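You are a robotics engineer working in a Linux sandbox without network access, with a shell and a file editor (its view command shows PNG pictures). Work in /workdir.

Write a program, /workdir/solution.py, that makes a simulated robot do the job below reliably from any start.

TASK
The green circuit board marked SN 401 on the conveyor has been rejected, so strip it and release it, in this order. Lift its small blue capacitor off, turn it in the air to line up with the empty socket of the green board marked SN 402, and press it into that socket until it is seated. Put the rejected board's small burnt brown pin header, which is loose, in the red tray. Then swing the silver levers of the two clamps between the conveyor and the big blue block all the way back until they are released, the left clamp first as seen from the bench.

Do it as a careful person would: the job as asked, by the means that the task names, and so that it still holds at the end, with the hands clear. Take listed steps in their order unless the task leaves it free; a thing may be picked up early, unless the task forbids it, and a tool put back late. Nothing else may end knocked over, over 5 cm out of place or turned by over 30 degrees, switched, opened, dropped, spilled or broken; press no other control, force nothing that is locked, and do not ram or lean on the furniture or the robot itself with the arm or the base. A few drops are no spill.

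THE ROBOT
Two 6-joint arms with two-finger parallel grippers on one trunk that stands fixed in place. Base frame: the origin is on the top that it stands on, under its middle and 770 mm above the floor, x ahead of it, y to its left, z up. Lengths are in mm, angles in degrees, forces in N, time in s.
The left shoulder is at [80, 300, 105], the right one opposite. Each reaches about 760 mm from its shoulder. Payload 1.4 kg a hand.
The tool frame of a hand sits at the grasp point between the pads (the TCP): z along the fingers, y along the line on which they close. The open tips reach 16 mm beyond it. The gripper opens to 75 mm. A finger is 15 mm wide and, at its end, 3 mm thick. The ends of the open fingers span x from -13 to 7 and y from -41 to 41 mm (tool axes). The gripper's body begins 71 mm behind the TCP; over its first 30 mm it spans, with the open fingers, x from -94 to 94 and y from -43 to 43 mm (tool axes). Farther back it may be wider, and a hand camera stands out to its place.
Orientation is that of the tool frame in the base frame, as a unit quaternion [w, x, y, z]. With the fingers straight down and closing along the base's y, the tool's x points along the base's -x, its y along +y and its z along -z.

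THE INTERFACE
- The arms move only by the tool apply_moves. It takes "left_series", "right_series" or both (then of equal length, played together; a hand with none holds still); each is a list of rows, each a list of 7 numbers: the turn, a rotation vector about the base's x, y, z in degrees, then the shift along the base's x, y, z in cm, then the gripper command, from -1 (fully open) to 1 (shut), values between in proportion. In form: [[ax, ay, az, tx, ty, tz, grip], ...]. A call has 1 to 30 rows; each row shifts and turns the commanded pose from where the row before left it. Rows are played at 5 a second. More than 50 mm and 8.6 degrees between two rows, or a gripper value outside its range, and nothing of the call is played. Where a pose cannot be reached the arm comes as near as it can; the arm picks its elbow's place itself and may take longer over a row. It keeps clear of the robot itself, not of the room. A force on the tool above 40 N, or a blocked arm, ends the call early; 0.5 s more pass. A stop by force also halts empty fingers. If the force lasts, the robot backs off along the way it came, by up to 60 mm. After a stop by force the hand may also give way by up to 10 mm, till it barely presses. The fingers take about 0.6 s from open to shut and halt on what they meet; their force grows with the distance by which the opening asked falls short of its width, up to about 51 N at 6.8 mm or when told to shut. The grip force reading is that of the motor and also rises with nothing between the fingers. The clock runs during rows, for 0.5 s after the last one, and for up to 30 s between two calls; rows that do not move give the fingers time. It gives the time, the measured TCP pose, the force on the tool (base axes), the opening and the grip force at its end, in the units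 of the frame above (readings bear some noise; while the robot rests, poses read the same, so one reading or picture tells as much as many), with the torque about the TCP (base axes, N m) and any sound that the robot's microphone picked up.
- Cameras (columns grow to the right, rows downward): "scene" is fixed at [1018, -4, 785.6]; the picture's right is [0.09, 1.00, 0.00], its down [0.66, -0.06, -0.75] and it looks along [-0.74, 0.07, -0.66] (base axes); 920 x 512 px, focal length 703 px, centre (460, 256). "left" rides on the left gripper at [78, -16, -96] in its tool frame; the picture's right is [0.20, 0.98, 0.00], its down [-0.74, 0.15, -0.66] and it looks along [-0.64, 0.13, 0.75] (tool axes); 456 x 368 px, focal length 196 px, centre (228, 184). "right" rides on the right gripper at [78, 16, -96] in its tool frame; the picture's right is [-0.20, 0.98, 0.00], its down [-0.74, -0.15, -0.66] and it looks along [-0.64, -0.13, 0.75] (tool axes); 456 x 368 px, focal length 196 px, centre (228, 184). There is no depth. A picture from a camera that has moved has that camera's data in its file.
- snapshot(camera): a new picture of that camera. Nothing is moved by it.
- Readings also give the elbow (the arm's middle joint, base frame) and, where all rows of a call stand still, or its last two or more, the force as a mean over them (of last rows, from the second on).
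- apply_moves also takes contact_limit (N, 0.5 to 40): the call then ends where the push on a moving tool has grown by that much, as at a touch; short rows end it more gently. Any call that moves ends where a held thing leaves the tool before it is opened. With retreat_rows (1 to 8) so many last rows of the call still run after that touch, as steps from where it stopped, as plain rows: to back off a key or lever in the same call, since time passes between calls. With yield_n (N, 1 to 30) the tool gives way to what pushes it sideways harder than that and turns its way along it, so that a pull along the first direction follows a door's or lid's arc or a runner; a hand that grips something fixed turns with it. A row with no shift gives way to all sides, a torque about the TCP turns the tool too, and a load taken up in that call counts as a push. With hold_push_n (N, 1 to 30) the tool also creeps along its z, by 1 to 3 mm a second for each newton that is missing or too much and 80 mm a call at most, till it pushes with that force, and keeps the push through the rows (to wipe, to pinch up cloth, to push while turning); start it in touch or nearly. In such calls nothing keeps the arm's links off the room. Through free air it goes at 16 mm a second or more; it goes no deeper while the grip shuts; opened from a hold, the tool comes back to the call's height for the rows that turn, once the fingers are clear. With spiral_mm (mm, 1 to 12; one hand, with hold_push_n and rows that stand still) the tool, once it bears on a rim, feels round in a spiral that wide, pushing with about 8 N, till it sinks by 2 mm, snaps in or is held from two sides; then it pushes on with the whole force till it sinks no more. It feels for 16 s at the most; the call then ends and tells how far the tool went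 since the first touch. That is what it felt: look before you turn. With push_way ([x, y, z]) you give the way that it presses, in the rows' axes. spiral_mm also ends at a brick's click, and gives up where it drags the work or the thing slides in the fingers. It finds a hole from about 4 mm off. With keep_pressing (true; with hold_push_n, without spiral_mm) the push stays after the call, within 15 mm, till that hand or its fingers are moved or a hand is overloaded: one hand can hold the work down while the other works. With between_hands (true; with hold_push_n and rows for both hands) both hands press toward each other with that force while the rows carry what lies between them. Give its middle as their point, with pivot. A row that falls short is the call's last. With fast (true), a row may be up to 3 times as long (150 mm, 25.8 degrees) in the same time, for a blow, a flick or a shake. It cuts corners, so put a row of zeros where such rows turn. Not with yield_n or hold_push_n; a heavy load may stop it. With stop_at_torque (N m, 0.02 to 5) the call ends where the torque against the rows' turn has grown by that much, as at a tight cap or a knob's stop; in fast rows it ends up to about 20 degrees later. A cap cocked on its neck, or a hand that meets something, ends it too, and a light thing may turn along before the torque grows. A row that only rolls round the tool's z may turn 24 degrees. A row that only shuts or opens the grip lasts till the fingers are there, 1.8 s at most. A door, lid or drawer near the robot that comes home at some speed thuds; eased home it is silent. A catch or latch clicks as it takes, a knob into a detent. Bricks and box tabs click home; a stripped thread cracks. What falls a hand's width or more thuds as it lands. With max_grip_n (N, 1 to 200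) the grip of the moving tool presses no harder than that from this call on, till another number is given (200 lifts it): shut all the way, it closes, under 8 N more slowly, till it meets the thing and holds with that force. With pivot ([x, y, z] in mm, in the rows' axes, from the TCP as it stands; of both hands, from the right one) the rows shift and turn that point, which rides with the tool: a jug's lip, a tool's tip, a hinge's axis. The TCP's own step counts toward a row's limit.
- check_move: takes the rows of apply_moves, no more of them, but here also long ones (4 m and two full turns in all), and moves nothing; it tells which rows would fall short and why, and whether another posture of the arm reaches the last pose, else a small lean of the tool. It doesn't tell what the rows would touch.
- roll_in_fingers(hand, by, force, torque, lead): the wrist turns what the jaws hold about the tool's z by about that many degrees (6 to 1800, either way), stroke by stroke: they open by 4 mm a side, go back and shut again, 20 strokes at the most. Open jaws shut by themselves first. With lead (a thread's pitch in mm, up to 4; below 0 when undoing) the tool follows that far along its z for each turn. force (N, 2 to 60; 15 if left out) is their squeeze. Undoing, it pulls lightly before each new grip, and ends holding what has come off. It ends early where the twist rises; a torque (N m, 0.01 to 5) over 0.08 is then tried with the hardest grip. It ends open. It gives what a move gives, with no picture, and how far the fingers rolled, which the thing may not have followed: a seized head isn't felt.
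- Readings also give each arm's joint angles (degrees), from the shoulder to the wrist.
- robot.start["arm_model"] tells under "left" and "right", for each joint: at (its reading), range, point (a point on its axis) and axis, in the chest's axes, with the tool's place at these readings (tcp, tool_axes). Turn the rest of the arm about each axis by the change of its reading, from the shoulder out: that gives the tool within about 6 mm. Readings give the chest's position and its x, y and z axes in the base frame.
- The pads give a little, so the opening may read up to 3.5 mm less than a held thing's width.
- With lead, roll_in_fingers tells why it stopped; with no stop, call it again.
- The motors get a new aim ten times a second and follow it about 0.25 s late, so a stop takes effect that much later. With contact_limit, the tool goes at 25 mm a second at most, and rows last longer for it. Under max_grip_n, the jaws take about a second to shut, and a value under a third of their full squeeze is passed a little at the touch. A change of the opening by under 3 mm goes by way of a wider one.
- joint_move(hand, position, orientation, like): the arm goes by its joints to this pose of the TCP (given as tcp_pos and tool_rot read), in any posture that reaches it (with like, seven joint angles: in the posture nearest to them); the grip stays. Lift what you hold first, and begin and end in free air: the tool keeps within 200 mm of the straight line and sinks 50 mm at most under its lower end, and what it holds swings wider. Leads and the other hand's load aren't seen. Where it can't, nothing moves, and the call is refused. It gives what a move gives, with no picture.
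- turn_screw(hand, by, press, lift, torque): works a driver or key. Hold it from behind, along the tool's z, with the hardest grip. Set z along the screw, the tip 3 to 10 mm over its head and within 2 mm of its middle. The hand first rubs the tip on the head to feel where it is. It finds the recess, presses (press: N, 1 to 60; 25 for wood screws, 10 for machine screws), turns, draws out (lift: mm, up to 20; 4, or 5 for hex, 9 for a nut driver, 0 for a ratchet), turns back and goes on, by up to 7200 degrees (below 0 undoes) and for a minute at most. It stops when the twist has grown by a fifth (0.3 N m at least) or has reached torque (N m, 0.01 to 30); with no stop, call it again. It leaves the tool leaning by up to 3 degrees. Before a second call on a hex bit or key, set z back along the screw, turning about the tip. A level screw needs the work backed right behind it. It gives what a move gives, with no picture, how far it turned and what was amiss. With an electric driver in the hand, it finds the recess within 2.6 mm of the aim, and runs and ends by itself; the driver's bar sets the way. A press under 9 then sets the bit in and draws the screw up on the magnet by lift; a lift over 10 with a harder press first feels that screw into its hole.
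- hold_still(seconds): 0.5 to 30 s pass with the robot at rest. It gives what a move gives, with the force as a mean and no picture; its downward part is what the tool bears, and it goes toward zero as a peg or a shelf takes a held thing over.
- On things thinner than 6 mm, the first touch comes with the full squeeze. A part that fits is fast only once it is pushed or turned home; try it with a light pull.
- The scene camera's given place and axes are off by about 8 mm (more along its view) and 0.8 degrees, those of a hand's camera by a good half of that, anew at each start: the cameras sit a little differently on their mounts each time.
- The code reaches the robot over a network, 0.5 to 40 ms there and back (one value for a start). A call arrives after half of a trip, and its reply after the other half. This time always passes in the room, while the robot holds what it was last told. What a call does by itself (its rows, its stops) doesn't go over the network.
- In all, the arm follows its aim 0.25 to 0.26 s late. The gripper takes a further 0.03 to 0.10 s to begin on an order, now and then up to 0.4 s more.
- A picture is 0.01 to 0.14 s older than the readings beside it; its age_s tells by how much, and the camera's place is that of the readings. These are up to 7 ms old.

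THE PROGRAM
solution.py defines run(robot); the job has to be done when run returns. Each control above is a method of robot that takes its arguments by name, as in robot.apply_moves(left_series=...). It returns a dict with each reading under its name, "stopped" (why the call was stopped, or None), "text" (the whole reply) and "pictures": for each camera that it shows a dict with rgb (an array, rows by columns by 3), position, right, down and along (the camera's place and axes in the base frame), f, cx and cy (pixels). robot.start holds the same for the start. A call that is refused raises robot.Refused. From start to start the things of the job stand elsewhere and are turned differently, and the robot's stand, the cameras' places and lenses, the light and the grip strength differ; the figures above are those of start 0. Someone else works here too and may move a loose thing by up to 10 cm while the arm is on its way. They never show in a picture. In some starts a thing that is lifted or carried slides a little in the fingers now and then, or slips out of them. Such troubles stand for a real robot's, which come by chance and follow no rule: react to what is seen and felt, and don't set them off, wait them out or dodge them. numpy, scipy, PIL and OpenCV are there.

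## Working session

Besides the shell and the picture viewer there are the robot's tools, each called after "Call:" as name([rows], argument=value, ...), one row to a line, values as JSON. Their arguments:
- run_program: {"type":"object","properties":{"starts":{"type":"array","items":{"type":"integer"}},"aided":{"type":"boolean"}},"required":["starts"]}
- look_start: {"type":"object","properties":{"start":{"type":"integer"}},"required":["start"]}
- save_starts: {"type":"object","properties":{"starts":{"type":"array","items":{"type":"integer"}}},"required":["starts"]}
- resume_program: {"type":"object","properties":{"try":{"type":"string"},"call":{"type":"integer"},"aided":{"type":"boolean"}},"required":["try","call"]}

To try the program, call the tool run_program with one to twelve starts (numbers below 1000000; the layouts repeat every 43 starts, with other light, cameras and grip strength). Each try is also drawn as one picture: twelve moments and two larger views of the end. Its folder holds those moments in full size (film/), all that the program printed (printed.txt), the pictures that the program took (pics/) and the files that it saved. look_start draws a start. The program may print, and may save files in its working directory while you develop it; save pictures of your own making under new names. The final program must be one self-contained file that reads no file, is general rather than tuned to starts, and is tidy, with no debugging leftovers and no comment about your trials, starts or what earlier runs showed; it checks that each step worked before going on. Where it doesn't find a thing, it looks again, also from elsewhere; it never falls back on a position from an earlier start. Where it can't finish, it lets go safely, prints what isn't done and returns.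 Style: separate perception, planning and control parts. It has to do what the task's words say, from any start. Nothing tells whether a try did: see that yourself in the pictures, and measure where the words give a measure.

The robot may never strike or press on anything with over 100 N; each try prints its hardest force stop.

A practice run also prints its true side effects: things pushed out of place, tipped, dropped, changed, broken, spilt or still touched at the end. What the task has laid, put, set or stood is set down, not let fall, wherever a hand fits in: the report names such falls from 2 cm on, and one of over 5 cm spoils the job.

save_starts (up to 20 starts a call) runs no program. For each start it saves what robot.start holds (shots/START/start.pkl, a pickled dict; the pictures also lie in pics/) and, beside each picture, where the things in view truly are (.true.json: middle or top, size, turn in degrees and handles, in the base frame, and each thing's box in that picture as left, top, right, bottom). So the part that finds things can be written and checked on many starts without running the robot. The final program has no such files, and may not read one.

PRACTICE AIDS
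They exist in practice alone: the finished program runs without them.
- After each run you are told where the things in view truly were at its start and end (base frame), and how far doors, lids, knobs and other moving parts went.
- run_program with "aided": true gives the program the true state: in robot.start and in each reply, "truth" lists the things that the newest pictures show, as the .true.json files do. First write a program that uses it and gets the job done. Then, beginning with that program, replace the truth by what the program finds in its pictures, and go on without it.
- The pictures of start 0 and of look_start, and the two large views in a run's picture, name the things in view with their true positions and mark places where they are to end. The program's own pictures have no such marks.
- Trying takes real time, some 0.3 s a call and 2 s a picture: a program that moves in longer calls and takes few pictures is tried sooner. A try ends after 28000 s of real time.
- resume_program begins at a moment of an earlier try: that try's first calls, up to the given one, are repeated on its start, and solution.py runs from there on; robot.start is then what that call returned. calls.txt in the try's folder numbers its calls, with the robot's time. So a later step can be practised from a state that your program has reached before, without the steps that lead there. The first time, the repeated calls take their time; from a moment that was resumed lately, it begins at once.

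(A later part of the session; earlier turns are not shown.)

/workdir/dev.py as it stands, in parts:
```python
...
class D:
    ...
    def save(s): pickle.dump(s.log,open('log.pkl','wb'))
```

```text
truly, at the end (base frame, mm): blue capacitor middle [249.0, 164.0, 13.0], turned -107.0 degrees; board SN 402 socket top [249.0, 164.0, 2.0], turned -107.0 degrees; burnt pin header middle [227.0, -304.0, 10.0], turned -166.0 degrees; reject tray middle [238.0, -342.0, 16.0], turned -76.0 degrees; left swing clamp middle [614.0, 101.0, 199.0], turned to -0.0 degrees (shut 0.0, open 58.0); right swing clamp middle [614.0, -27.0, 198.0], turned to 0.1 degrees (shut 0.0, open 58.0); tester lid middle [150.0, 660.0, 94.0], turned to -0.0 degrees (shut 0.0, open 100.0); main switch middle [205.0, -545.0, 65.0], turned to 90.0 degrees (shut 0.0, open 90.0); reverse button middle [195.0, -620.0, 60.0], slid to -0.0 (shut 0.0, open 3.0); lamp switch middle [280.0, -545.0, 65.0], turned to 0.0 degrees (shut 0.0, open 90.0); stop button middle [195.0, -680.0, 60.0], slid to -0.0 (shut 0.0, open 3.0); forward button middle [195.0, -740.0, 60.0], slid to -0.0 (shut 0.0, open 3.0); test button middle [-2.0, 565.0, 65.0], slid to -0.0 (shut 0.0, open 3.0); tester power switch middle [-5.0, 750.0, 70.0], turned to 0.0 degrees (shut 0.0, open 90.0); emergency stop switch middle [215.0, -840.0, 79.0], slid to 0.0 (shut 0.0, open 8.0); board carrier middle [524.0, 559.0, 156.0], turned -90.0 degrees
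truly, parts that move: left swing clamp turns from 0 (shut) to 58 (open) degrees: 58 at the start, -0 to 58 on the way, -0 at the end; right swing clamp turns from 0 (shut) to 58 (open) degrees: 58 at the start, -0 to 58 on the way, 0.1 at the end; left clamp piston slides from 0 (shut) to 4 (open) mm: 1.6 at the start, -0 to 1.6 on the way, -0 at the end; lamp switch turns from 0 (shut) to 90 (open) degrees: 0 at the start, 0 to 0 on the way, 0 at the end; right clamp piston slides from 0 (shut) to 4 (open) mm: 1.6 at the start, -0 to 1.6 on the way, -0 at the end; main switch turns from 0 (shut) to 90 (open) degrees: 90 at the start, 90 to 90 on the way, 90 at the end; reverse button slides from 0 (shut) to 3 (open) mm: -0 at the start, -0 to -0 on the way, -0 at the end; tester lid turns from 0 (shut) to 100 (open) degrees: -0 at the start, -0 to -0 on the way, -0 at the end
All steps are done.

start 626: the program ran to its end; ended at 266 s after 139 calls; force stops 0; side effects: none; picture: runs/053_start626/film.png
truly, at the start (base frame, mm): blue capacitor middle [524.0, 74.0, 174.0], turned -48.0 degrees; board SN 402 socket top [285.0, 16.0, 2.0], turned -53.0 degrees; burnt pin header middle [495.0, 74.0, 162.0], turned -90.0 degrees; reject tray middle [267.0, -216.0, 16.0], turned 2.0 degrees; left swing clamp middle [594.0, 137.0, 199.0], turned to 58.0 degrees (shut 0.0, open 58.0); right swing clamp middle [594.0, 9.0, 198.0], turned to 58.0 degrees (shut 0.0, open 58.0); board carrier middle [524.0, -426.0, 156.0], turned -90.0 degrees; left clamp piston middle [568.0, 142.0, 169.0], slid to 1.6 (shut 0.0, open 4.0); lamp switch middle [280.0, -495.0, 65.0], turned to 0.0 degrees (shut 0.0, open 90.0); circuit board middle [524.0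, 74.0, 159.0], turned -90.0 degrees; board carrier middle [524.0, 74.0, 156.0], turned -90.0 degrees; main switch middle [205.0, -495.0, 65.0], turned to 90.0 degrees (shut 0.0, open 90.0); circuit board middle [285.0, 16.0, 4.0], turned -53.0 degrees; board carrier middle [524.0, 609.0, 156.0], turned -90.0 degrees; reverse button middle [195.0, -570.0, 60.0], slid to -0.0 (shut 0.0, open 3.0)
truly, at the end (base frame, mm): blue capacitor middle [295.0, 13.0, 13.0], turned -52.0 degrees; board SN 402 socket top [295.0, 13.0, 2.0], turned -52.0 degrees; burnt pin header middle [267.0, -219.0, 10.0], turned 180.0 degrees; reject tray middle [267.0, -216.0, 16.0], turned 2.0 degrees; left swing clamp middle [614.0, 151.0, 199.0], turned to -0.0 degrees (shut 0.0, open 58.0); right swing clamp middle [614.0, 23.0, 198.0], turned to 0.0 degrees (shut 0.0, open 58.0); reverse button middle [195.0, -570.0, 60.0], slid to -0.0 (shut 0.0, open 3.0); main switch middle [205.0, -495.0, 65.0], turned to 90.0 degrees (shut 0.0, open 90.0); stop button middle [195.0, -630.0, 60.0], slid to -0.0 (shut 0.0, open 3.0); tester lid middle [150.0, 710.0, 94.0], turned to -0.0 degrees (shut 0.0, open 100.0); lamp switch middle [280.0, -495.0, 65.0], turned to 0.0 degrees (shut 0.0, open 90.0); forward button middle [195.0, -690.0, 60.0], slid to -0.0 (shut 0.0, open 3.0); test button middle [-2.0, 615.0, 65.0], slid to -0.0 (shut 0.0, open 3.0); emergency stop switch middle [215.0, -790.0, 79.0], slid to 0.0 (shut 0.0, open 8.0); tester power switch middle [-5.0, 800.0, 70.0], turned to 0.0 degrees (shut 0.0, open 90.0); board carrier middle [524.0, 609.0, 156.0], turned -90.0 degrees
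truly, parts that move: left swing clamp turns from 0 (shut) to 58 (open) degrees: 58 at the start, -0 to 58 on the way, -0 at the end; right swing clamp turns from 0 (shut) to 58 (open) degrees: 58 at the start, -0 to 58 on the way, 0 at the end; left clamp piston slides from 0 (shut) to 4 (open) mm: 1.6 at the start, -0 to 1.6 on the way, -0 at the end; lamp switch turns from 0 (shut) to 90 (open) degrees: 0 at the start, 0 to 0 on the way, 0 at the end; main switch turns from 0 (shut) to 90 (open) degrees: 90 at the start, 90 to 90 on the way, 90 at the end; reverse button slides from 0 (shut) to 3 (open) mm: -0 at the start, -0 to -0 on the way, -0 at the end; tester lid turns from 0 (shut) to 100 (open) degrees: -0 at the start, -0 to -0 on the way, -0 at the end; test button slides from 0 (shut) to 3 (open) mm: -0 at the start, -0 to -0 on the way, -0 at the end
All steps are done.

start 627: the program ran to its end; ended at 261 s after 137 calls; force stops 0; side effects: none; picture: runs/053_start627/film.png
truly, at the start (base frame, mm): blue capacitor middle [524.0, 74.0, 174.0], turned -48.0 degrees; board SN 402 socket top [266.0, 27.0, 2.0], turned 163.0 degrees; burnt pin header middle [495.0, 74.0, 162.0], turned -90.0 degrees; reject tray middle [249.0, -150.0, 16.0], turned -101.0 degrees; left swing clamp middle [594.0, 137.0, 199.0], turned to 58.0 degrees (shut 0.0, open 58.0); right swing clamp middle [594.0, 9.0, 198.0], turned to 58.0 degrees (shut 0.0, open 58.0); board carrier middle [524.0, -426.0, 156.0], turned -90.0 degrees; left clamp piston middle [568.0, 142.0, 169.0], slid to 1.6 (shut 0.0, open 4.0); small pin header middle [625.0, -358.0, 165.0], turned -115.0 degrees; lamp switch middle [280.0, -495.0, 65.0], turned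 to 0.0 degrees (shut 0.0, open 90.0); small pin header middle [628.0, -382.0, 165.0], turned -68.0 degrees; circuit board middle [524.0, 74.0, 159.0], turned -90.0 degrees; board carrier middle [524.0, 74.0, 156.0], turned -90.0 degrees; small pin header middle [654.0, -362.0, 165.0], turned -77.0 degrees; small pin header middle [657.0, -386.0, 165.0], turned -80.0 degrees; small pin header middle [651.0, -410.0, 165.0], turned -83.0 degrees
truly, at the end (base frame, mm): blue capacitor middle [270.0, 22.0, 13.0], turned -17.0 degrees; board SN 402 socket top [270.0, 22.0, 2.0], turned 163.0 degrees; burnt pin header middle [251.0, -150.0, 10.0], turned -100.0 degrees; reject tray middle [249.0, -150.0, 16.0], turned -101.0 degrees; left swing clamp middle [614.0, 151.0, 199.0], turned to -0.0 degrees (shut 0.0, open 58.0); right swing clamp middle [614.0, 23.0, 198.0], turned to -0.0 degrees (shut 0.0, open 58.0); reverse button middle [195.0, -570.0, 60.0], slid to -0.0 (shut 0.0, open 3.0); stop button middle [195.0, -630.0, 60.0], slid to -0.0 (shut 0.0, open 3.0); main switch middle [205.0, -495.0, 65.0], turned to 90.0 degrees (shut 0.0, open 90.0); lamp switch middle [280.0, -495.0, 65.0], turned to 0.0 degrees (shut 0.0, open 90.0); forward button middle [195.0, -690.0, 60.0], slid to -0.0 (shut 0.0, open 3.0); emergency stop switch middle [215.0, -790.0, 79.0], slid to 0.0 (shut 0.0, open 8.0); board carrier middle [524.0, 609.0, 156.0], turned -90.0 degrees; board carrier middle [524.0, -426.0, 156.0], turned -90.0 degrees
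truly, parts that move: left swing clamp turns from 0 (shut) to 58 (open) degrees: 58 at the start, -0 to 58 on the way, -0 at the end; right swing clamp turns from 0 (shut) to 58 (open) degrees: 58 at the start, -0 to 58 on the way, -0 at the end; left clamp piston slides from 0 (shut) to 4 (open) mm: 1.6 at the start, -0 to 1.6 on the way, -0 at the end; lamp switch turns from 0 (shut) to 90 (open) degrees: 0 at the start, 0 to 0 on the way, 0 at the end; forward button slides from 0 (shut) to 3 (open) mm: -0 at the start, -0 to -0 on the way, -0 at the end; emergency stop switch slides from 0 (shut) to 8 (open) mm: 0 at the start, 0 to 0 on the way, 0 at the end; reverse button slides from 0 (shut) to 3 (open) mm: -0 at the start, -0 to -0 on the way, -0 at the end; stop button slides from 0 (shut) to 3 (open) mm: -0 at the start, -0 to -0 on the way, -0 at the end
All steps are done.

start 628: the program ran to its end; ended at 257 s after 138 calls; force stops 0; side effects: none; picture: runs/053_start628/film.png
truly, at the start (base frame, mm): blue capacitor middle [524.0, 124.0, 174.0], turned -48.0 degrees; board SN 402 socket top [282.0, 85.0, 2.0], turned 170.0 degrees; burnt pin header middle [495.0, 124.0, 162.0], turned -90.0 degrees; reject tray middle [285.0, -171.0, 16.0], turned 122.0 degrees; left swing clamp middle [594.0, 187.0, 199.0], turned to 58.0 degrees (shut 0.0, open 58.0); right swing clamp middle [594.0, 59.0, 198.0], turned to 58.0 degrees (shut 0.0, open 58.0); board carrier middle [524.0, -376.0, 156.0], turned -90.0 degrees; lamp switch middle [280.0, -445.0, 65.0], turned to 0.0 degrees (shut 0.0, open 90.0); board carrier middle [524.0, 124.0, 156.0], turned -90.0 degrees; circuit board middle [524.0, 124.0, 159.0], turned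 -90.0 degrees; small pin header middle [625.0, -308.0, 165.0], turned -115.0 degrees; small pin header middle [628.0, -332.0, 165.0], turned -68.0 degrees; small pin header middle [631.0, -356.0, 165.0], turned -71.0 degrees; small pin header middle [625.0, -380.0, 165.0], turned -74.0 degrees; main switch middle [205.0, -445.0, 65.0], turned to 90.0 degrees (shut 0.0, open 90.0); small pin header middle [654.0, -312.0, 165.0], turned -77.0 degrees
truly, at the end (base frame, mm): blue capacitor middle [287.0, 82.0, 13.0], turned -10.0 degrees; board SN 402 socket top [287.0, 81.0, 2.0], turned 170.0 degrees; burnt pin header middle [283.0, -173.0, 10.0], turned 156.0 degrees; reject tray middle [285.0, -171.0, 16.0], turned 123.0 degrees; left swing clamp middle [614.0, 201.0, 199.0], turned to 0.0 degrees (shut 0.0, open 58.0); right swing clamp middle [614.0, 73.0, 198.0], turned to -0.0 degrees (shut 0.0, open 58.0); reverse button middle [195.0, -520.0, 60.0], slid to -0.0 (shut 0.0, open 3.0); forward button middle [195.0, -640.0, 60.0], slid to -0.0 (shut 0.0, open 3.0); main switch middle [205.0, -445.0, 65.0], turned to 90.0 degrees (shut 0.0, open 90.0); lamp switch middle [280.0, -445.0, 65.0], turned to 0.0 degrees (shut 0.0, open 90.0); emergency stop switch middle [215.0, -740.0, 79.0], slid to 0.0 (shut 0.0, open 8.0); board carrier middle [524.0, -376.0, 156.0], turned -90.0 degrees
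truly, parts that move: left swing clamp turns from 0 (shut) to 58 (open) degrees: 58 at the start, 0 to 58 on the way, 0 at the end; right swing clamp turns from 0 (shut) to 58 (open) degrees: 58 at the start, -0 to 58 on the way, -0 at the end; lamp switch turns from 0 (shut) to 90 (open) degrees: 0 at the start, 0 to 0 on the way, 0 at the end; main switch turns from 0 (shut) to 90 (open) degrees: 90 at the start, 90 to 90 on the way, 90 at the end; reverse button slides from 0 (shut) to 3 (open) mm: -0 at the start, -0 to -0 on the way, -0 at the end; stop button slides from 0 (shut) to 3 (open) mm: -0 at the start, -0 to -0 on the way, -0 at the end; forward button slides from 0 (shut) to 3 (open) mm: -0 at the start, -0 to -0 on the way, -0 at the end; emergency stop switch slides from 0 (shut) to 8 (open) mm: 0 at the start, 0 to 0 on the way, 0 at the end
All steps are done.

start 629: the program ran to its end; ended at 343 s after 165 calls; force stops 0; side effects: none; picture: runs/053_start629/film.png
truly, at the start (base frame, mm): blue capacitor middle [524.0, 74.0, 174.0], turned -48.0 degrees; board SN 402 socket top [102.0, 130.0, 2.0], turned -90.0 degrees; burnt pin header middle [495.0, 74.0, 162.0], turned -90.0 degrees; reject tray middle [199.0, -114.0, 16.0], turned -135.0 degrees; left swing clamp middle [594.0, 137.0, 199.0], turned to 58.0 degrees (shut 0.0, open 58.0); right swing clamp middle [594.0, 9.0, 198.0], turned to 58.0 degrees (shut 0.0, open 58.0); board carrier middle [524.0, -426.0, 156.0], turned -90.0 degrees; left clamp piston middle [568.0, 142.0, 169.0], slid to 1.6 (shut 0.0, open 4.0); circuit board middle [524.0, 74.0, 159.0], turned -90.0 degrees; board carrier middle [524.0, 74.0, 156.0], turned -90.0 degrees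; right clamp piston middle [568.0, 15.0, 169.0], slid to 1.6 (shut 0.0, open 4.0); board carrier middle [524.0, 609.0, 156.0], turned -90.0 degrees; circuit board middle [102.0, 130.0, 4.0], turned -90.0 degrees
truly, at the end (base frame, mm): blue capacitor middle [107.0, 134.0, 13.0], turned -90.0 degrees; board SN 402 socket top [107.0, 134.0, 2.0], turned -91.0 degrees; burnt pin header middle [201.0, -119.0, 10.0], turned -135.0 degrees; reject tray middle [199.0, -114.0, 16.0], turned -135.0 degrees; left swing clamp middle [614.0, 151.0, 199.0], turned to -0.0 degrees (shut 0.0, open 58.0); right swing clamp middle [614.0, 23.0, 198.0], turned to 0.3 degrees (shut 0.0, open 58.0); tester lid middle [150.0, 710.0, 94.0], turned to -0.0 degrees (shut 0.0, open 100.0); forward button middle [195.0, -690.0, 60.0], slid to -0.0 (shut 0.0, open 3.0); test button middle [-2.0, 615.0, 65.0], slid to -0.0 (shut 0.0, open 3.0); emergency stop switch middle [215.0, -790.0, 79.0], slid to 0.0 (shut 0.0, open 8.0); tester power switch middle [-5.0, 800.0, 70.0], turned to 0.0 degrees (shut 0.0, open 90.0); board carrier middle [524.0, 609.0, 156.0], turned -90.0 degrees; board carrier middle [524.0, -426.0, 156.0], turned -90.0 degrees; board tester cord middle [157.0, 936.0, 10.0]
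truly, parts that move: left swing clamp turns from 0 (shut) to 58 (open) degrees: 58 at the start, -0 to 58 on the way, -0 at the end; right swing clamp turns from 0 (shut) to 58 (open) degrees: 58 at the start, -0 to 58 on the way, 0.3 at the end; left clamp piston slides from 0 (shut) to 4 (open) mm: 1.6 at the start, -0 to 1.6 on the way, -0 at the end; right clamp piston slides from 0 (shut) to 4 (open) mm: 1.6 at the start, -0 to 1.6 on the way, -0 at the end; tester lid turns from 0 (shut) to 100 (open) degrees: -0 at the start, -0 to -0 on the way, -0 at the end; test button slides from 0 (shut) to 3 (open) mm: -0 at the start, -0 to -0 on the way, -0 at the end; tester power switch turns from 0 (shut) to 90 (open) degrees: 0 at the start, 0 to 0 on the way, 0 at the end; right socket contact slides from 0 (shut) to 2 (open) mm: -0 at the start, -0 to -0 on the way, -0 at the end
All steps are done.

start 630: the program ran to its end; ended at 342 s after 171 calls; force stops 0; side effects: none; picture: runs/053_start630/film.png
truly, at the start (base frame, mm): blue capacitor middle [524.0, 74.0, 174.0], turned -48.0 degrees; board SN 402 socket top [255.0, -29.0, 2.0], turned 39.0 degrees; burnt pin header middle [495.0, 74.0, 162.0], turned -90.0 degrees; reject tray middle [281.0, -308.0, 16.0], turned 169.0 degrees; left swing clamp middle [594.0, 137.0, 199.0], turned to 58.0 degrees (shut 0.0, open 58.0); right swing clamp middle [594.0, 9.0, 198.0], turned to 58.0 degrees (shut 0.0, open 58.0); board carrier middle [524.0, -426.0, 156.0], turned -90.0 degrees; left clamp piston middle [568.0, 142.0, 169.0], slid to 1.6 (shut 0.0, open 4.0); small pin header middle [625.0, -358.0, 165.0], turned -115.0 degrees; lamp switch middle [280.0, -495.0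, 65.0], turned to 0.0 degrees (shut 0.0, open 90.0); small pin header middle [628.0, -382.0, 165.0], turned -68.0 degrees; circuit board middle [524.0, 74.0, 159.0], turned -90.0 degrees; board carrier middle [524.0, 74.0, 156.0], turned -90.0 degrees; small pin header middle [631.0, -406.0, 165.0], turned -71.0 degrees; small pin header middle [625.0, -430.0, 165.0], turned -74.0 degrees; small pin header middle [654.0, -362.0, 165.0], turned -77.0 degrees
truly, at the end (base frame, mm): blue capacitor middle [247.0, -31.0, 13.0], turned -142.0 degrees; board SN 402 socket top [247.0, -30.0, 2.0], turned 38.0 degrees; burnt pin header middle [279.0, -312.0, 10.0], turned 6.0 degrees; reject tray middle [281.0, -308.0, 16.0], turned 169.0 degrees; left swing clamp middle [614.0, 151.0, 199.0], turned to -0.0 degrees (shut 0.0, open 58.0); right swing clamp middle [614.0, 23.0, 198.0], turned to -0.0 degrees (shut 0.0, open 58.0); reverse button middle [195.0, -570.0, 60.0], slid to -0.0 (shut 0.0, open 3.0); stop button middle [195.0, -630.0, 60.0], slid to -0.0 (shut 0.0, open 3.0); main switch middle [205.0, -495.0, 65.0], turned to 90.0 degrees (shut 0.0, open 90.0); lamp switch middle [280.0, -495.0, 65.0], turned to 0.0 degrees (shut 0.0, open 90.0); forward button middle [195.0, -690.0, 60.0], slid to -0.0 (shut 0.0, open 3.0); emergency stop switch middle [215.0, -790.0, 79.0], slid to 0.0 (shut 0.0, open 8.0); measure button middle [-43.0, -640.0, 41.0], slid to -0.0 (shut 0.0, open 3.0); board carrier middle [524.0, -426.0, 156.0], turned -90.0 degrees
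truly, parts that move: left swing clamp turns from 0 (shut) to 58 (open) degrees: 58 at the start, -0 to 58 on the way, -0 at the end; right swing clamp turns from 0 (shut) to 58 (open) degrees: 58 at the start, -0 to 58 on the way, -0 at the end; left clamp piston slides from 0 (shut) to 4 (open) mm: 1.6 at the start, -0 to 1.6 on the way, -0 at the end; lamp switch turns from 0 (shut) to 90 (open) degrees: 0 at the start, 0 to 0 on the way, 0 at the end; main switch turns from 0 (shut) to 90 (open) degrees: 90 at the start, 90 to 90 on the way, 90 at the end; reverse button slides from 0 (shut) to 3 (open) mm: -0 at the start, -0 to -0 on the way, -0 at the end; stop button slides from 0 (shut) to 3 (open) mm: -0 at the start, -0 to -0 on the way, -0 at the end; forward button slides from 0 (shut) to 3 (open) mm: -0 at the start, -0 to -0 on the way, -0 at the end
Trying again: the burnt pin header is not where it was.
All steps are done.

start 631: the program ran to its end; ended at 288 s after 145 calls; force stops 0; side effects: none; picture: runs/053_start631/film.png
truly, at the start (base frame, mm): blue capacitor middle [574.0, 74.0, 174.0], turned -48.0 degrees; board SN 402 socket top [254.0, 228.0, 2.0], turned -57.0 degrees; burnt pin header middle [545.0, 74.0, 162.0], turned -90.0 degrees; reject tray middle [325.0, -55.0, 16.0], turned 166.0 degrees; left swing clamp middle [644.0, 137.0, 199.0], turned to 58.0 degrees (shut 0.0, open 58.0); right swing clamp middle [644.0, 9.0, 198.0], turned to 58.0 degrees (shut 0.0, open 58.0); circuit board middle [254.0, 228.0, 4.0], turned -57.0 degrees; lamp switch middle [330.0, -495.0, 65.0], turned to 0.0 degrees (shut 0.0, open 90.0); board carrier middle [574.0, -426.0, 156.0], turned -90.0 degrees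; left clamp piston middle [618.0, 142.0, 169.0], slid to 1.6 (shut 0.0, open 4.0); board carrier middle [574.0, 74.0, 156.0], turned -90.0 degrees; circuit board middle [574.0, 74.0, 159.0], turned -90.0 degrees; small pin header middle [675.0, -358.0, 165.0], turned -115.0 degrees; small pin header middle [678.0, -382.0, 165.0], turned -68.0 degrees; small pin header middle [681.0, -406.0, 165.0], turned -71.0 degrees; small pin header middle [675.0, -430.0, 165.0], turned -74.0 degrees
truly, at the end (base frame, mm): blue capacitor middle [259.0, 226.0, 13.0], turned -57.0 degrees; board SN 402 socket top [260.0, 226.0, 2.0], turned -57.0 degrees; burnt pin header middle [327.0, -60.0, 10.0], turned -163.0 degrees; reject tray middle [325.0, -55.0, 16.0], turned 166.0 degrees; left swing clamp middle [664.0, 151.0, 199.0], turned to 0.0 degrees (shut 0.0, open 58.0); right swing clamp middle [664.0, 23.0, 198.0], turned to 0.0 degrees (shut 0.0, open 58.0); reverse button middle [245.0, -570.0, 60.0], slid to -0.0 (shut 0.0, open 3.0); stop button middle [245.0, -630.0, 60.0], slid to -0.0 (shut 0.0, open 3.0); tester lid middle [200.0, 710.0, 94.0], turned to -0.0 degrees (shut 0.0, open 100.0); main switch middle [255.0, -495.0, 65.0], turned to 90.0 degrees (shut 0.0, open 90.0); forward button middle [245.0, -690.0, 60.0], slid to -0.0 (shut 0.0, open 3.0); test button middle [48.0, 615.0, 65.0], slid to -0.0 (shut 0.0, open 3.0); lamp switch middle [330.0, -495.0, 65.0], turned to 0.0 degrees (shut 0.0, open 90.0); measure button middle [7.0, -640.0, 41.0], slid to -0.0 (shut 0.0, open 3.0); emergency stop switch middle [265.0, -790.0, 79.0], slid to 0.0 (shut 0.0, open 8.0); tester power switch middle [45.0, 800.0, 70.0], turned to 0.0 degrees (shut 0.0, open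 90.0)
truly, parts that move: left swing clamp turns from 0 (shut) to 58 (open) degrees: 58 at the start, -0 to 58 on the way, 0 at the end; right swing clamp turns from 0 (shut) to 58 (open) degrees: 58 at the start, -0 to 58 on the way, 0 at the end; lamp switch turns from 0 (shut) to 90 (open) degrees: 0 at the start, 0 to 0 on the way, 0 at the end; left clamp piston slides from 0 (shut) to 4 (open) mm: 1.6 at the start, -0 to 1.6 on the way, -0 at the end; tester lid turns from 0 (shut) to 100 (open) degrees: -0 at the start, -0 to -0 on the way, -0 at the end; test button slides from 0 (shut) to 3 (open) mm: -0 at the start, -0 to -0 on the way, -0 at the end; reverse button slides from 0 (shut) to 3 (open) mm: -0 at the start, -0 to -0 on the way, -0 at the end; stop button slides from 0 (shut) to 3 (open) mm: -0 at the start, -0 to -0 on the way, -0 at the end
All steps are done.

start 632: the program ran to its end; ended at 254 s after 136 calls; force stops 0; side effects: none; picture: runs/053_start632/film.png
truly, at the start (base frame, mm): blue capacitor middle [574.0, 74.0, 174.0], turned -48.0 degrees; board SN 402 socket top [342.0, 96.0, 2.0], turned -64.0 degrees; burnt pin header middle [545.0, 74.0, 162.0], turned -90.0 degrees; reject tray middle [334.0, -297.0, 16.0], turned -100.0 degrees; left swing clamp middle [644.0, 137.0, 199.0], turned to 58.0 degrees (shut 0.0, open 58.0); right swing clamp middle [644.0, 9.0, 198.0], turned to 58.0 degrees (shut 0.0, open 58.0); board carrier middle [574.0, -426.0, 156.0], turned -90.0 degrees; circuit board middle [342.0, 96.0, 4.0], turned -64.0 degrees; main switch middle [255.0, -495.0, 65.0], turned to 90.0 degrees (shut 0.0, open 90.0); left clamp piston middle [618.0, 142.0, 169.0], slid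 to 1.6 (shut 0.0, open 4.0); small pin header middle [675.0, -358.0, 165.0], turned -115.0 degrees; board carrier middle [574.0, 74.0, 156.0], turned -90.0 degrees; circuit board middle [574.0, 74.0, 159.0], turned -90.0 degrees; small pin header middle [678.0, -382.0, 165.0], turned -68.0 degrees; small pin header middle [681.0, -406.0, 165.0], turned -71.0 degrees; small pin header middle [675.0, -430.0, 165.0], turned -74.0 degrees
truly, at the end (base frame, mm): blue capacitor middle [352.0, 94.0, 13.0], turned -63.0 degrees; board SN 402 socket top [351.0, 94.0, 2.0], turned -63.0 degrees; burnt pin header middle [344.0, -303.0, 10.0], turned -158.0 degrees; reject tray middle [334.0, -298.0, 16.0], turned -100.0 degrees; left swing clamp middle [664.0, 151.0, 199.0], turned to 0.0 degrees (shut 0.0, open 58.0); right swing clamp middle [664.0, 23.0, 198.0], turned to 0.1 degrees (shut 0.0, open 58.0); reverse button middle [245.0, -570.0, 60.0], slid to -0.0 (shut 0.0, open 3.0); stop button middle [245.0, -630.0, 60.0], slid to -0.0 (shut 0.0, open 3.0); main switch middle [255.0, -495.0, 65.0], turned to 90.0 degrees (shut 0.0, open 90.0); forward button middle [245.0, -690.0, 60.0], slid to -0.0 (shut 0.0, open 3.0); lamp switch middle [330.0, -495.0, 65.0], turned to 0.0 degrees (shut 0.0, open 90.0); emergency stop switch middle [265.0, -790.0, 79.0], slid to 0.0 (shut 0.0, open 8.0); measure button middle [7.0, -640.0, 41.0], slid to -0.0 (shut 0.0, open 3.0); board carrier middle [574.0, -426.0, 156.0], turned -90.0 degrees
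truly, parts that move: left swing clamp turns from 0 (shut) to 58 (open) degrees: 58 at the start, 0 to 58 on the way, 0 at the end; right swing clamp turns from 0 (shut) to 58 (open) degrees: 58 at the start, -0 to 58 on the way, 0.1 at the end; main switch turns from 0 (shut) to 90 (open) degrees: 90 at the start, 90 to 90 on the way, 90 at the end; left clamp piston slides from 0 (shut) to 4 (open) mm: 1.6 at the start, -0 to 1.6 on the way, -0 at the end; measure button slides from 0 (shut) to 3 (open) mm: -0 at the start, -0 to -0 on the way, -0 at the end; emergency stop switch slides from 0 (shut) to 8 (open) mm: 0 at the start, 0 to 0 on the way, 0 at the end; reverse button slides from 0 (shut) to 3 (open) mm: -0 at the start, -0 to -0 on the way, -0 at the end; stop button slides from 0 (shut) to 3 (open) mm: -0 at the start, -0 to -0 on the way, -0 at the end
All steps are done.

start 633: the program ran to its end; ended at 347 s after 167 calls; force stops 0; side effects: none; picture: runs/053_start633/film.png
truly, at the start (base frame, mm): blue capacitor middle [524.0, 74.0, 174.0], turned -48.0 degrees; board SN 402 socket top [85.0, 130.0, 2.0], turned -90.0 degrees; burnt pin header middle [495.0, 74.0, 162.0], turned -90.0 degrees; reject tray middle [195.0, -38.0, 16.0], turned -8.0 degrees; left swing clamp middle [594.0, 137.0, 199.0], turned to 58.0 degrees (shut 0.0, open 58.0); right swing clamp middle [594.0, 9.0, 198.0], turned to 58.0 degrees (shut 0.0, open 58.0); board carrier middle [524.0, -426.0, 156.0], turned -90.0 degrees; left clamp piston middle [568.0, 142.0, 169.0], slid to 1.6 (shut 0.0, open 4.0); circuit board middle [524.0, 74.0, 159.0], turned -90.0 degrees; board carrier middle [524.0, 74.0, 156.0], turned -90.0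 degrees; board carrier middle [524.0, 609.0, 156.0], turned -90.0 degrees; circuit board middle [85.0, 130.0, 4.0], turned -90.0 degrees
truly, at the end (base frame, mm): blue capacitor middle [89.0, 134.0, 13.0], turned -90.0 degrees; board SN 402 socket top [89.0, 134.0, 2.0], turned -91.0 degrees; burnt pin header middle [196.0, -38.0, 10.0], turned 113.0 degrees; reject tray middle [195.0, -38.0, 16.0], turned -8.0 degrees; left swing clamp middle [614.0, 151.0, 199.0], turned to -0.0 degrees (shut 0.0, open 58.0); right swing clamp middle [614.0, 23.0, 198.0], turned to -0.0 degrees (shut 0.0, open 58.0); stop button middle [195.0, -630.0, 60.0], slid to -0.0 (shut 0.0, open 3.0); tester lid middle [150.0, 710.0, 94.0], turned to -0.0 degrees (shut 0.0, open 100.0); forward button middle [195.0, -690.0, 60.0], slid to -0.0 (shut 0.0, open 3.0); emergency stop switch middle [215.0, -790.0, 79.0], slid to 0.0 (shut 0.0, open 8.0); test button middle [-2.0, 615.0, 65.0], slid to -0.0 (shut 0.0, open 3.0); board carrier middle [524.0, 609.0, 156.0], turned -90.0 degrees
truly, parts that move: left swing clamp turns from 0 (shut) to 58 (open) degrees: 58 at the start, -0 to 58 on the way, -0 at the end; right swing clamp turns from 0 (shut) to 58 (open) degrees: 58 at the start, -0 to 58 on the way, -0 at the end; left clamp piston slides from 0 (shut) to 4 (open) mm: 1.6 at the start, -0 to 1.6 on the way, -0 at the end; tester lid turns from 0 (shut) to 100 (open) degrees: -0 at the start, -0 to -0 on the way, -0 at the end; test button slides from 0 (shut) to 3 (open) mm: -0 at the start, -0 to -0 on the way, -0 at the end; right socket contact slides from 0 (shut) to 2 (open) mm: -0 at the start, -0 to -0 on the way, -0 at the end; lamp switch turns from 0 (shut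) to 90 (open) degrees: 0 at the start, 0 to 0 on the way, 0 at the end; measure button slides from 0 (shut) to 3 (open) mm: -0 at the start, -0 to -0 on the way, -0 at the end
Trying again: the right arm came too near the robot.
All steps are done.
```

```bash
cd /workdir; python - <<'EOF'
from PIL import Image, ImageDraw
import glob
runs=sorted(glob.glob('runs/049_*')+glob.glob('runs/053_*'))
W,H=400,222
m=Image.new('RGB',(W*4,H*6))
for i,r in enumerate(runs):
    f=sorted(glob.glob(r+'/film/*.png'))[-1]
    im=Image.open(f).convert('RGB').resize((W,H),Image.LANCZOS)
    ImageDraw.Draw(im).text((4,4),r.split('start')[-1],fill=(255,255,0))
    m.paste(im,((i%4)*W,(i//4)*H))
m.save('/tmp/ends.png')
fs=sorted(glob.glob('runs/049_start617/film/*.png'))
m=Image.new('RGB',(W*4,H*3+400))
for i,f in enumerate(fs):
    im=Image.open(f).convert('RGB').resize((W,H),Image.LANCZOS)
    ImageDraw.Draw(im).text((4,4),'617 '+f.split('/')[-1],fill=(255,255,0))
    m.paste(im,((i%4)*W,(i//4)*H))
f=sorted(glob.glob('runs/053_start625/pics/*scene.png'))[-1]
im=Image.open(f).convert('RGB').resize((719,400),Image.LANCZOS)
ImageDraw.Draw(im).text((4,4),'625 end',fill=(255,255,0))
m.paste(im,(0,H*3))
m.save('/tmp/two.png')
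EOF
cmp solution.py good_7.py && cmp solution.py runs/053_start633/solution.py && echo same
```

```text
same
```

View /tmp/ends.png

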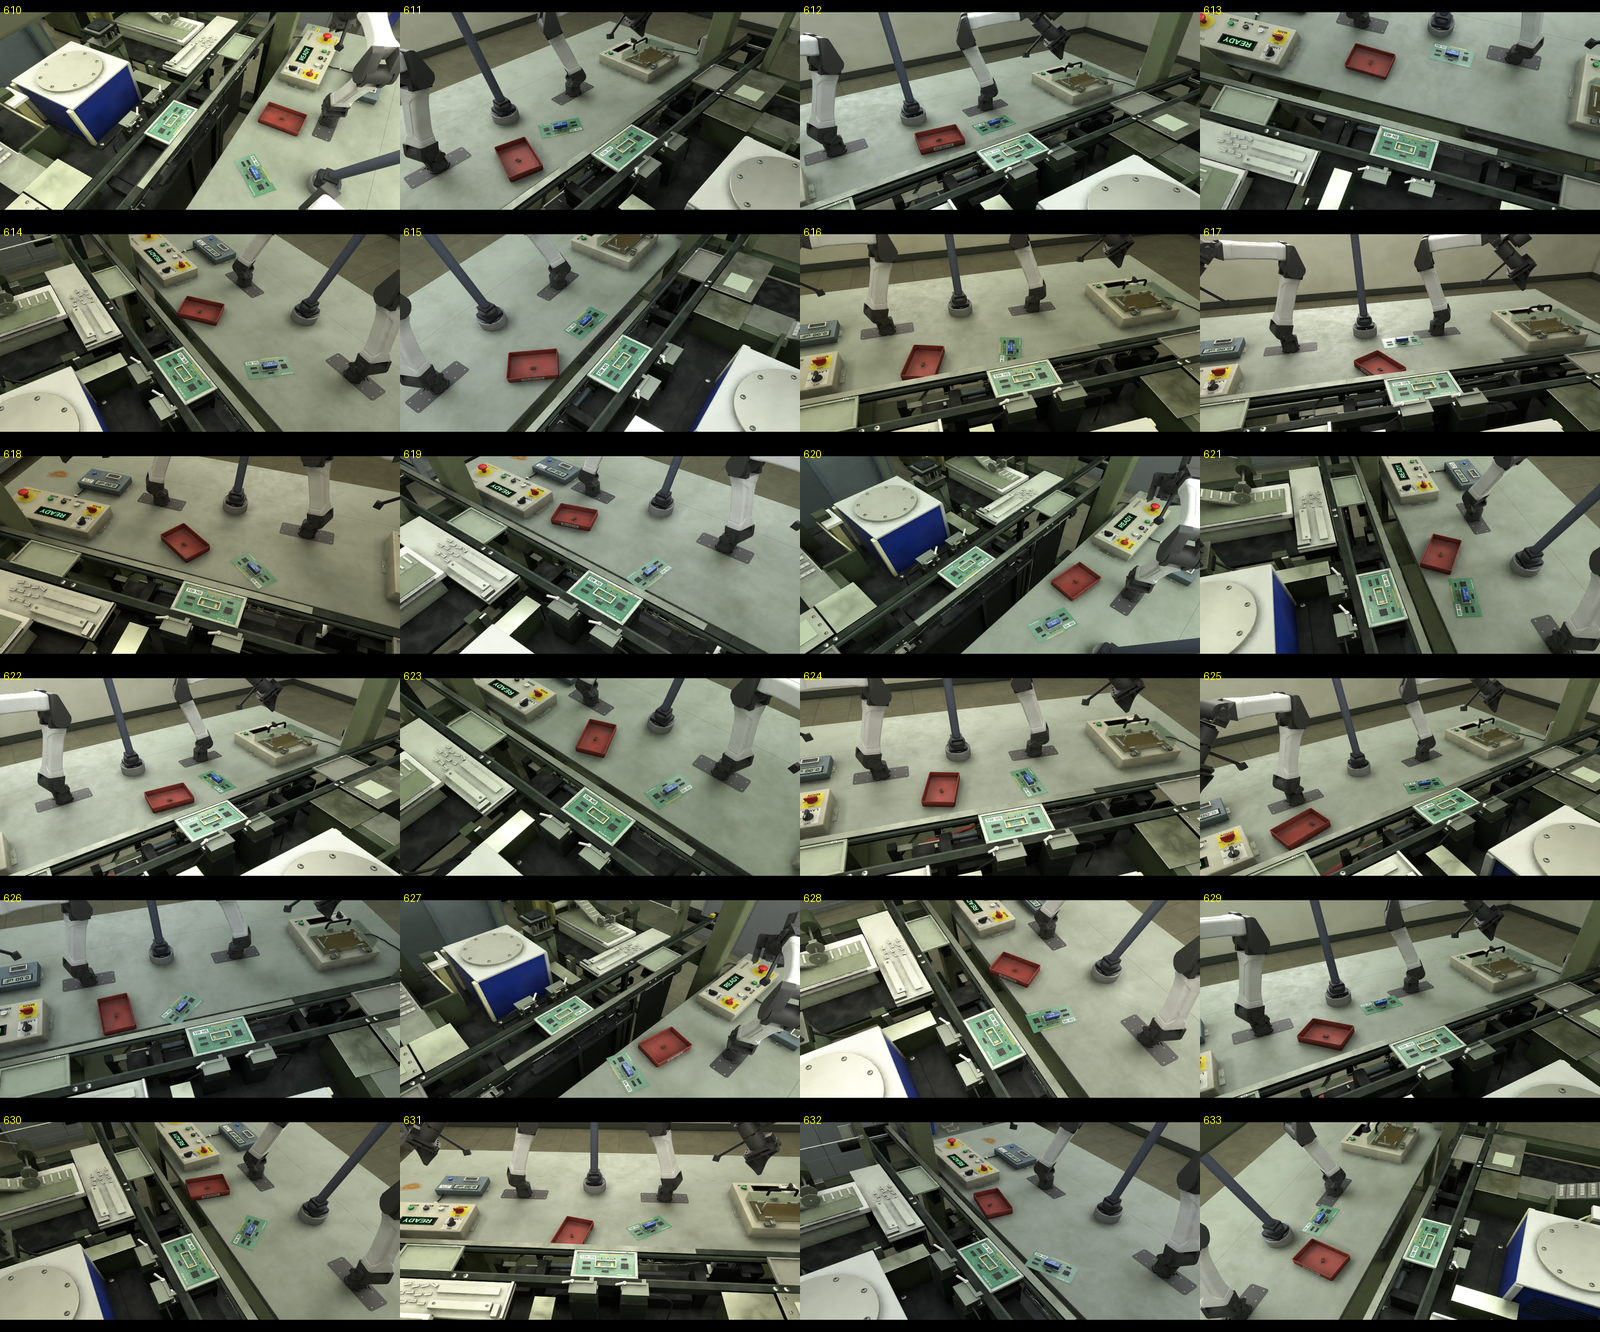

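View /tmp/two.png

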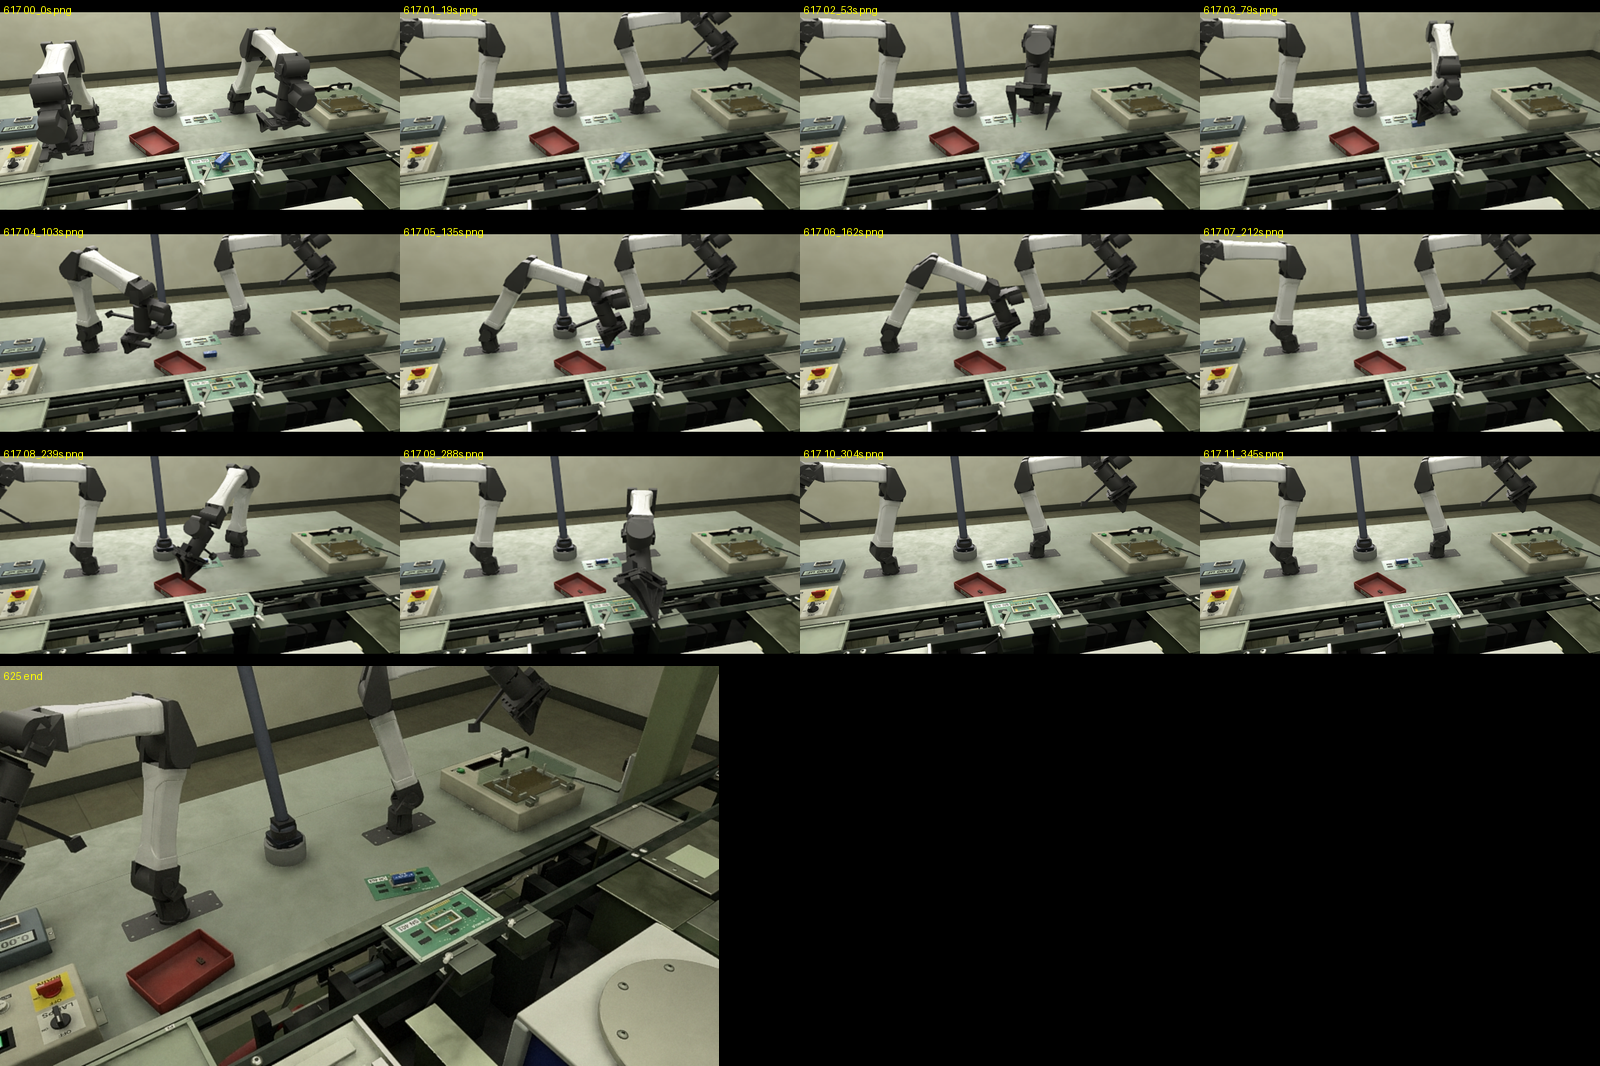

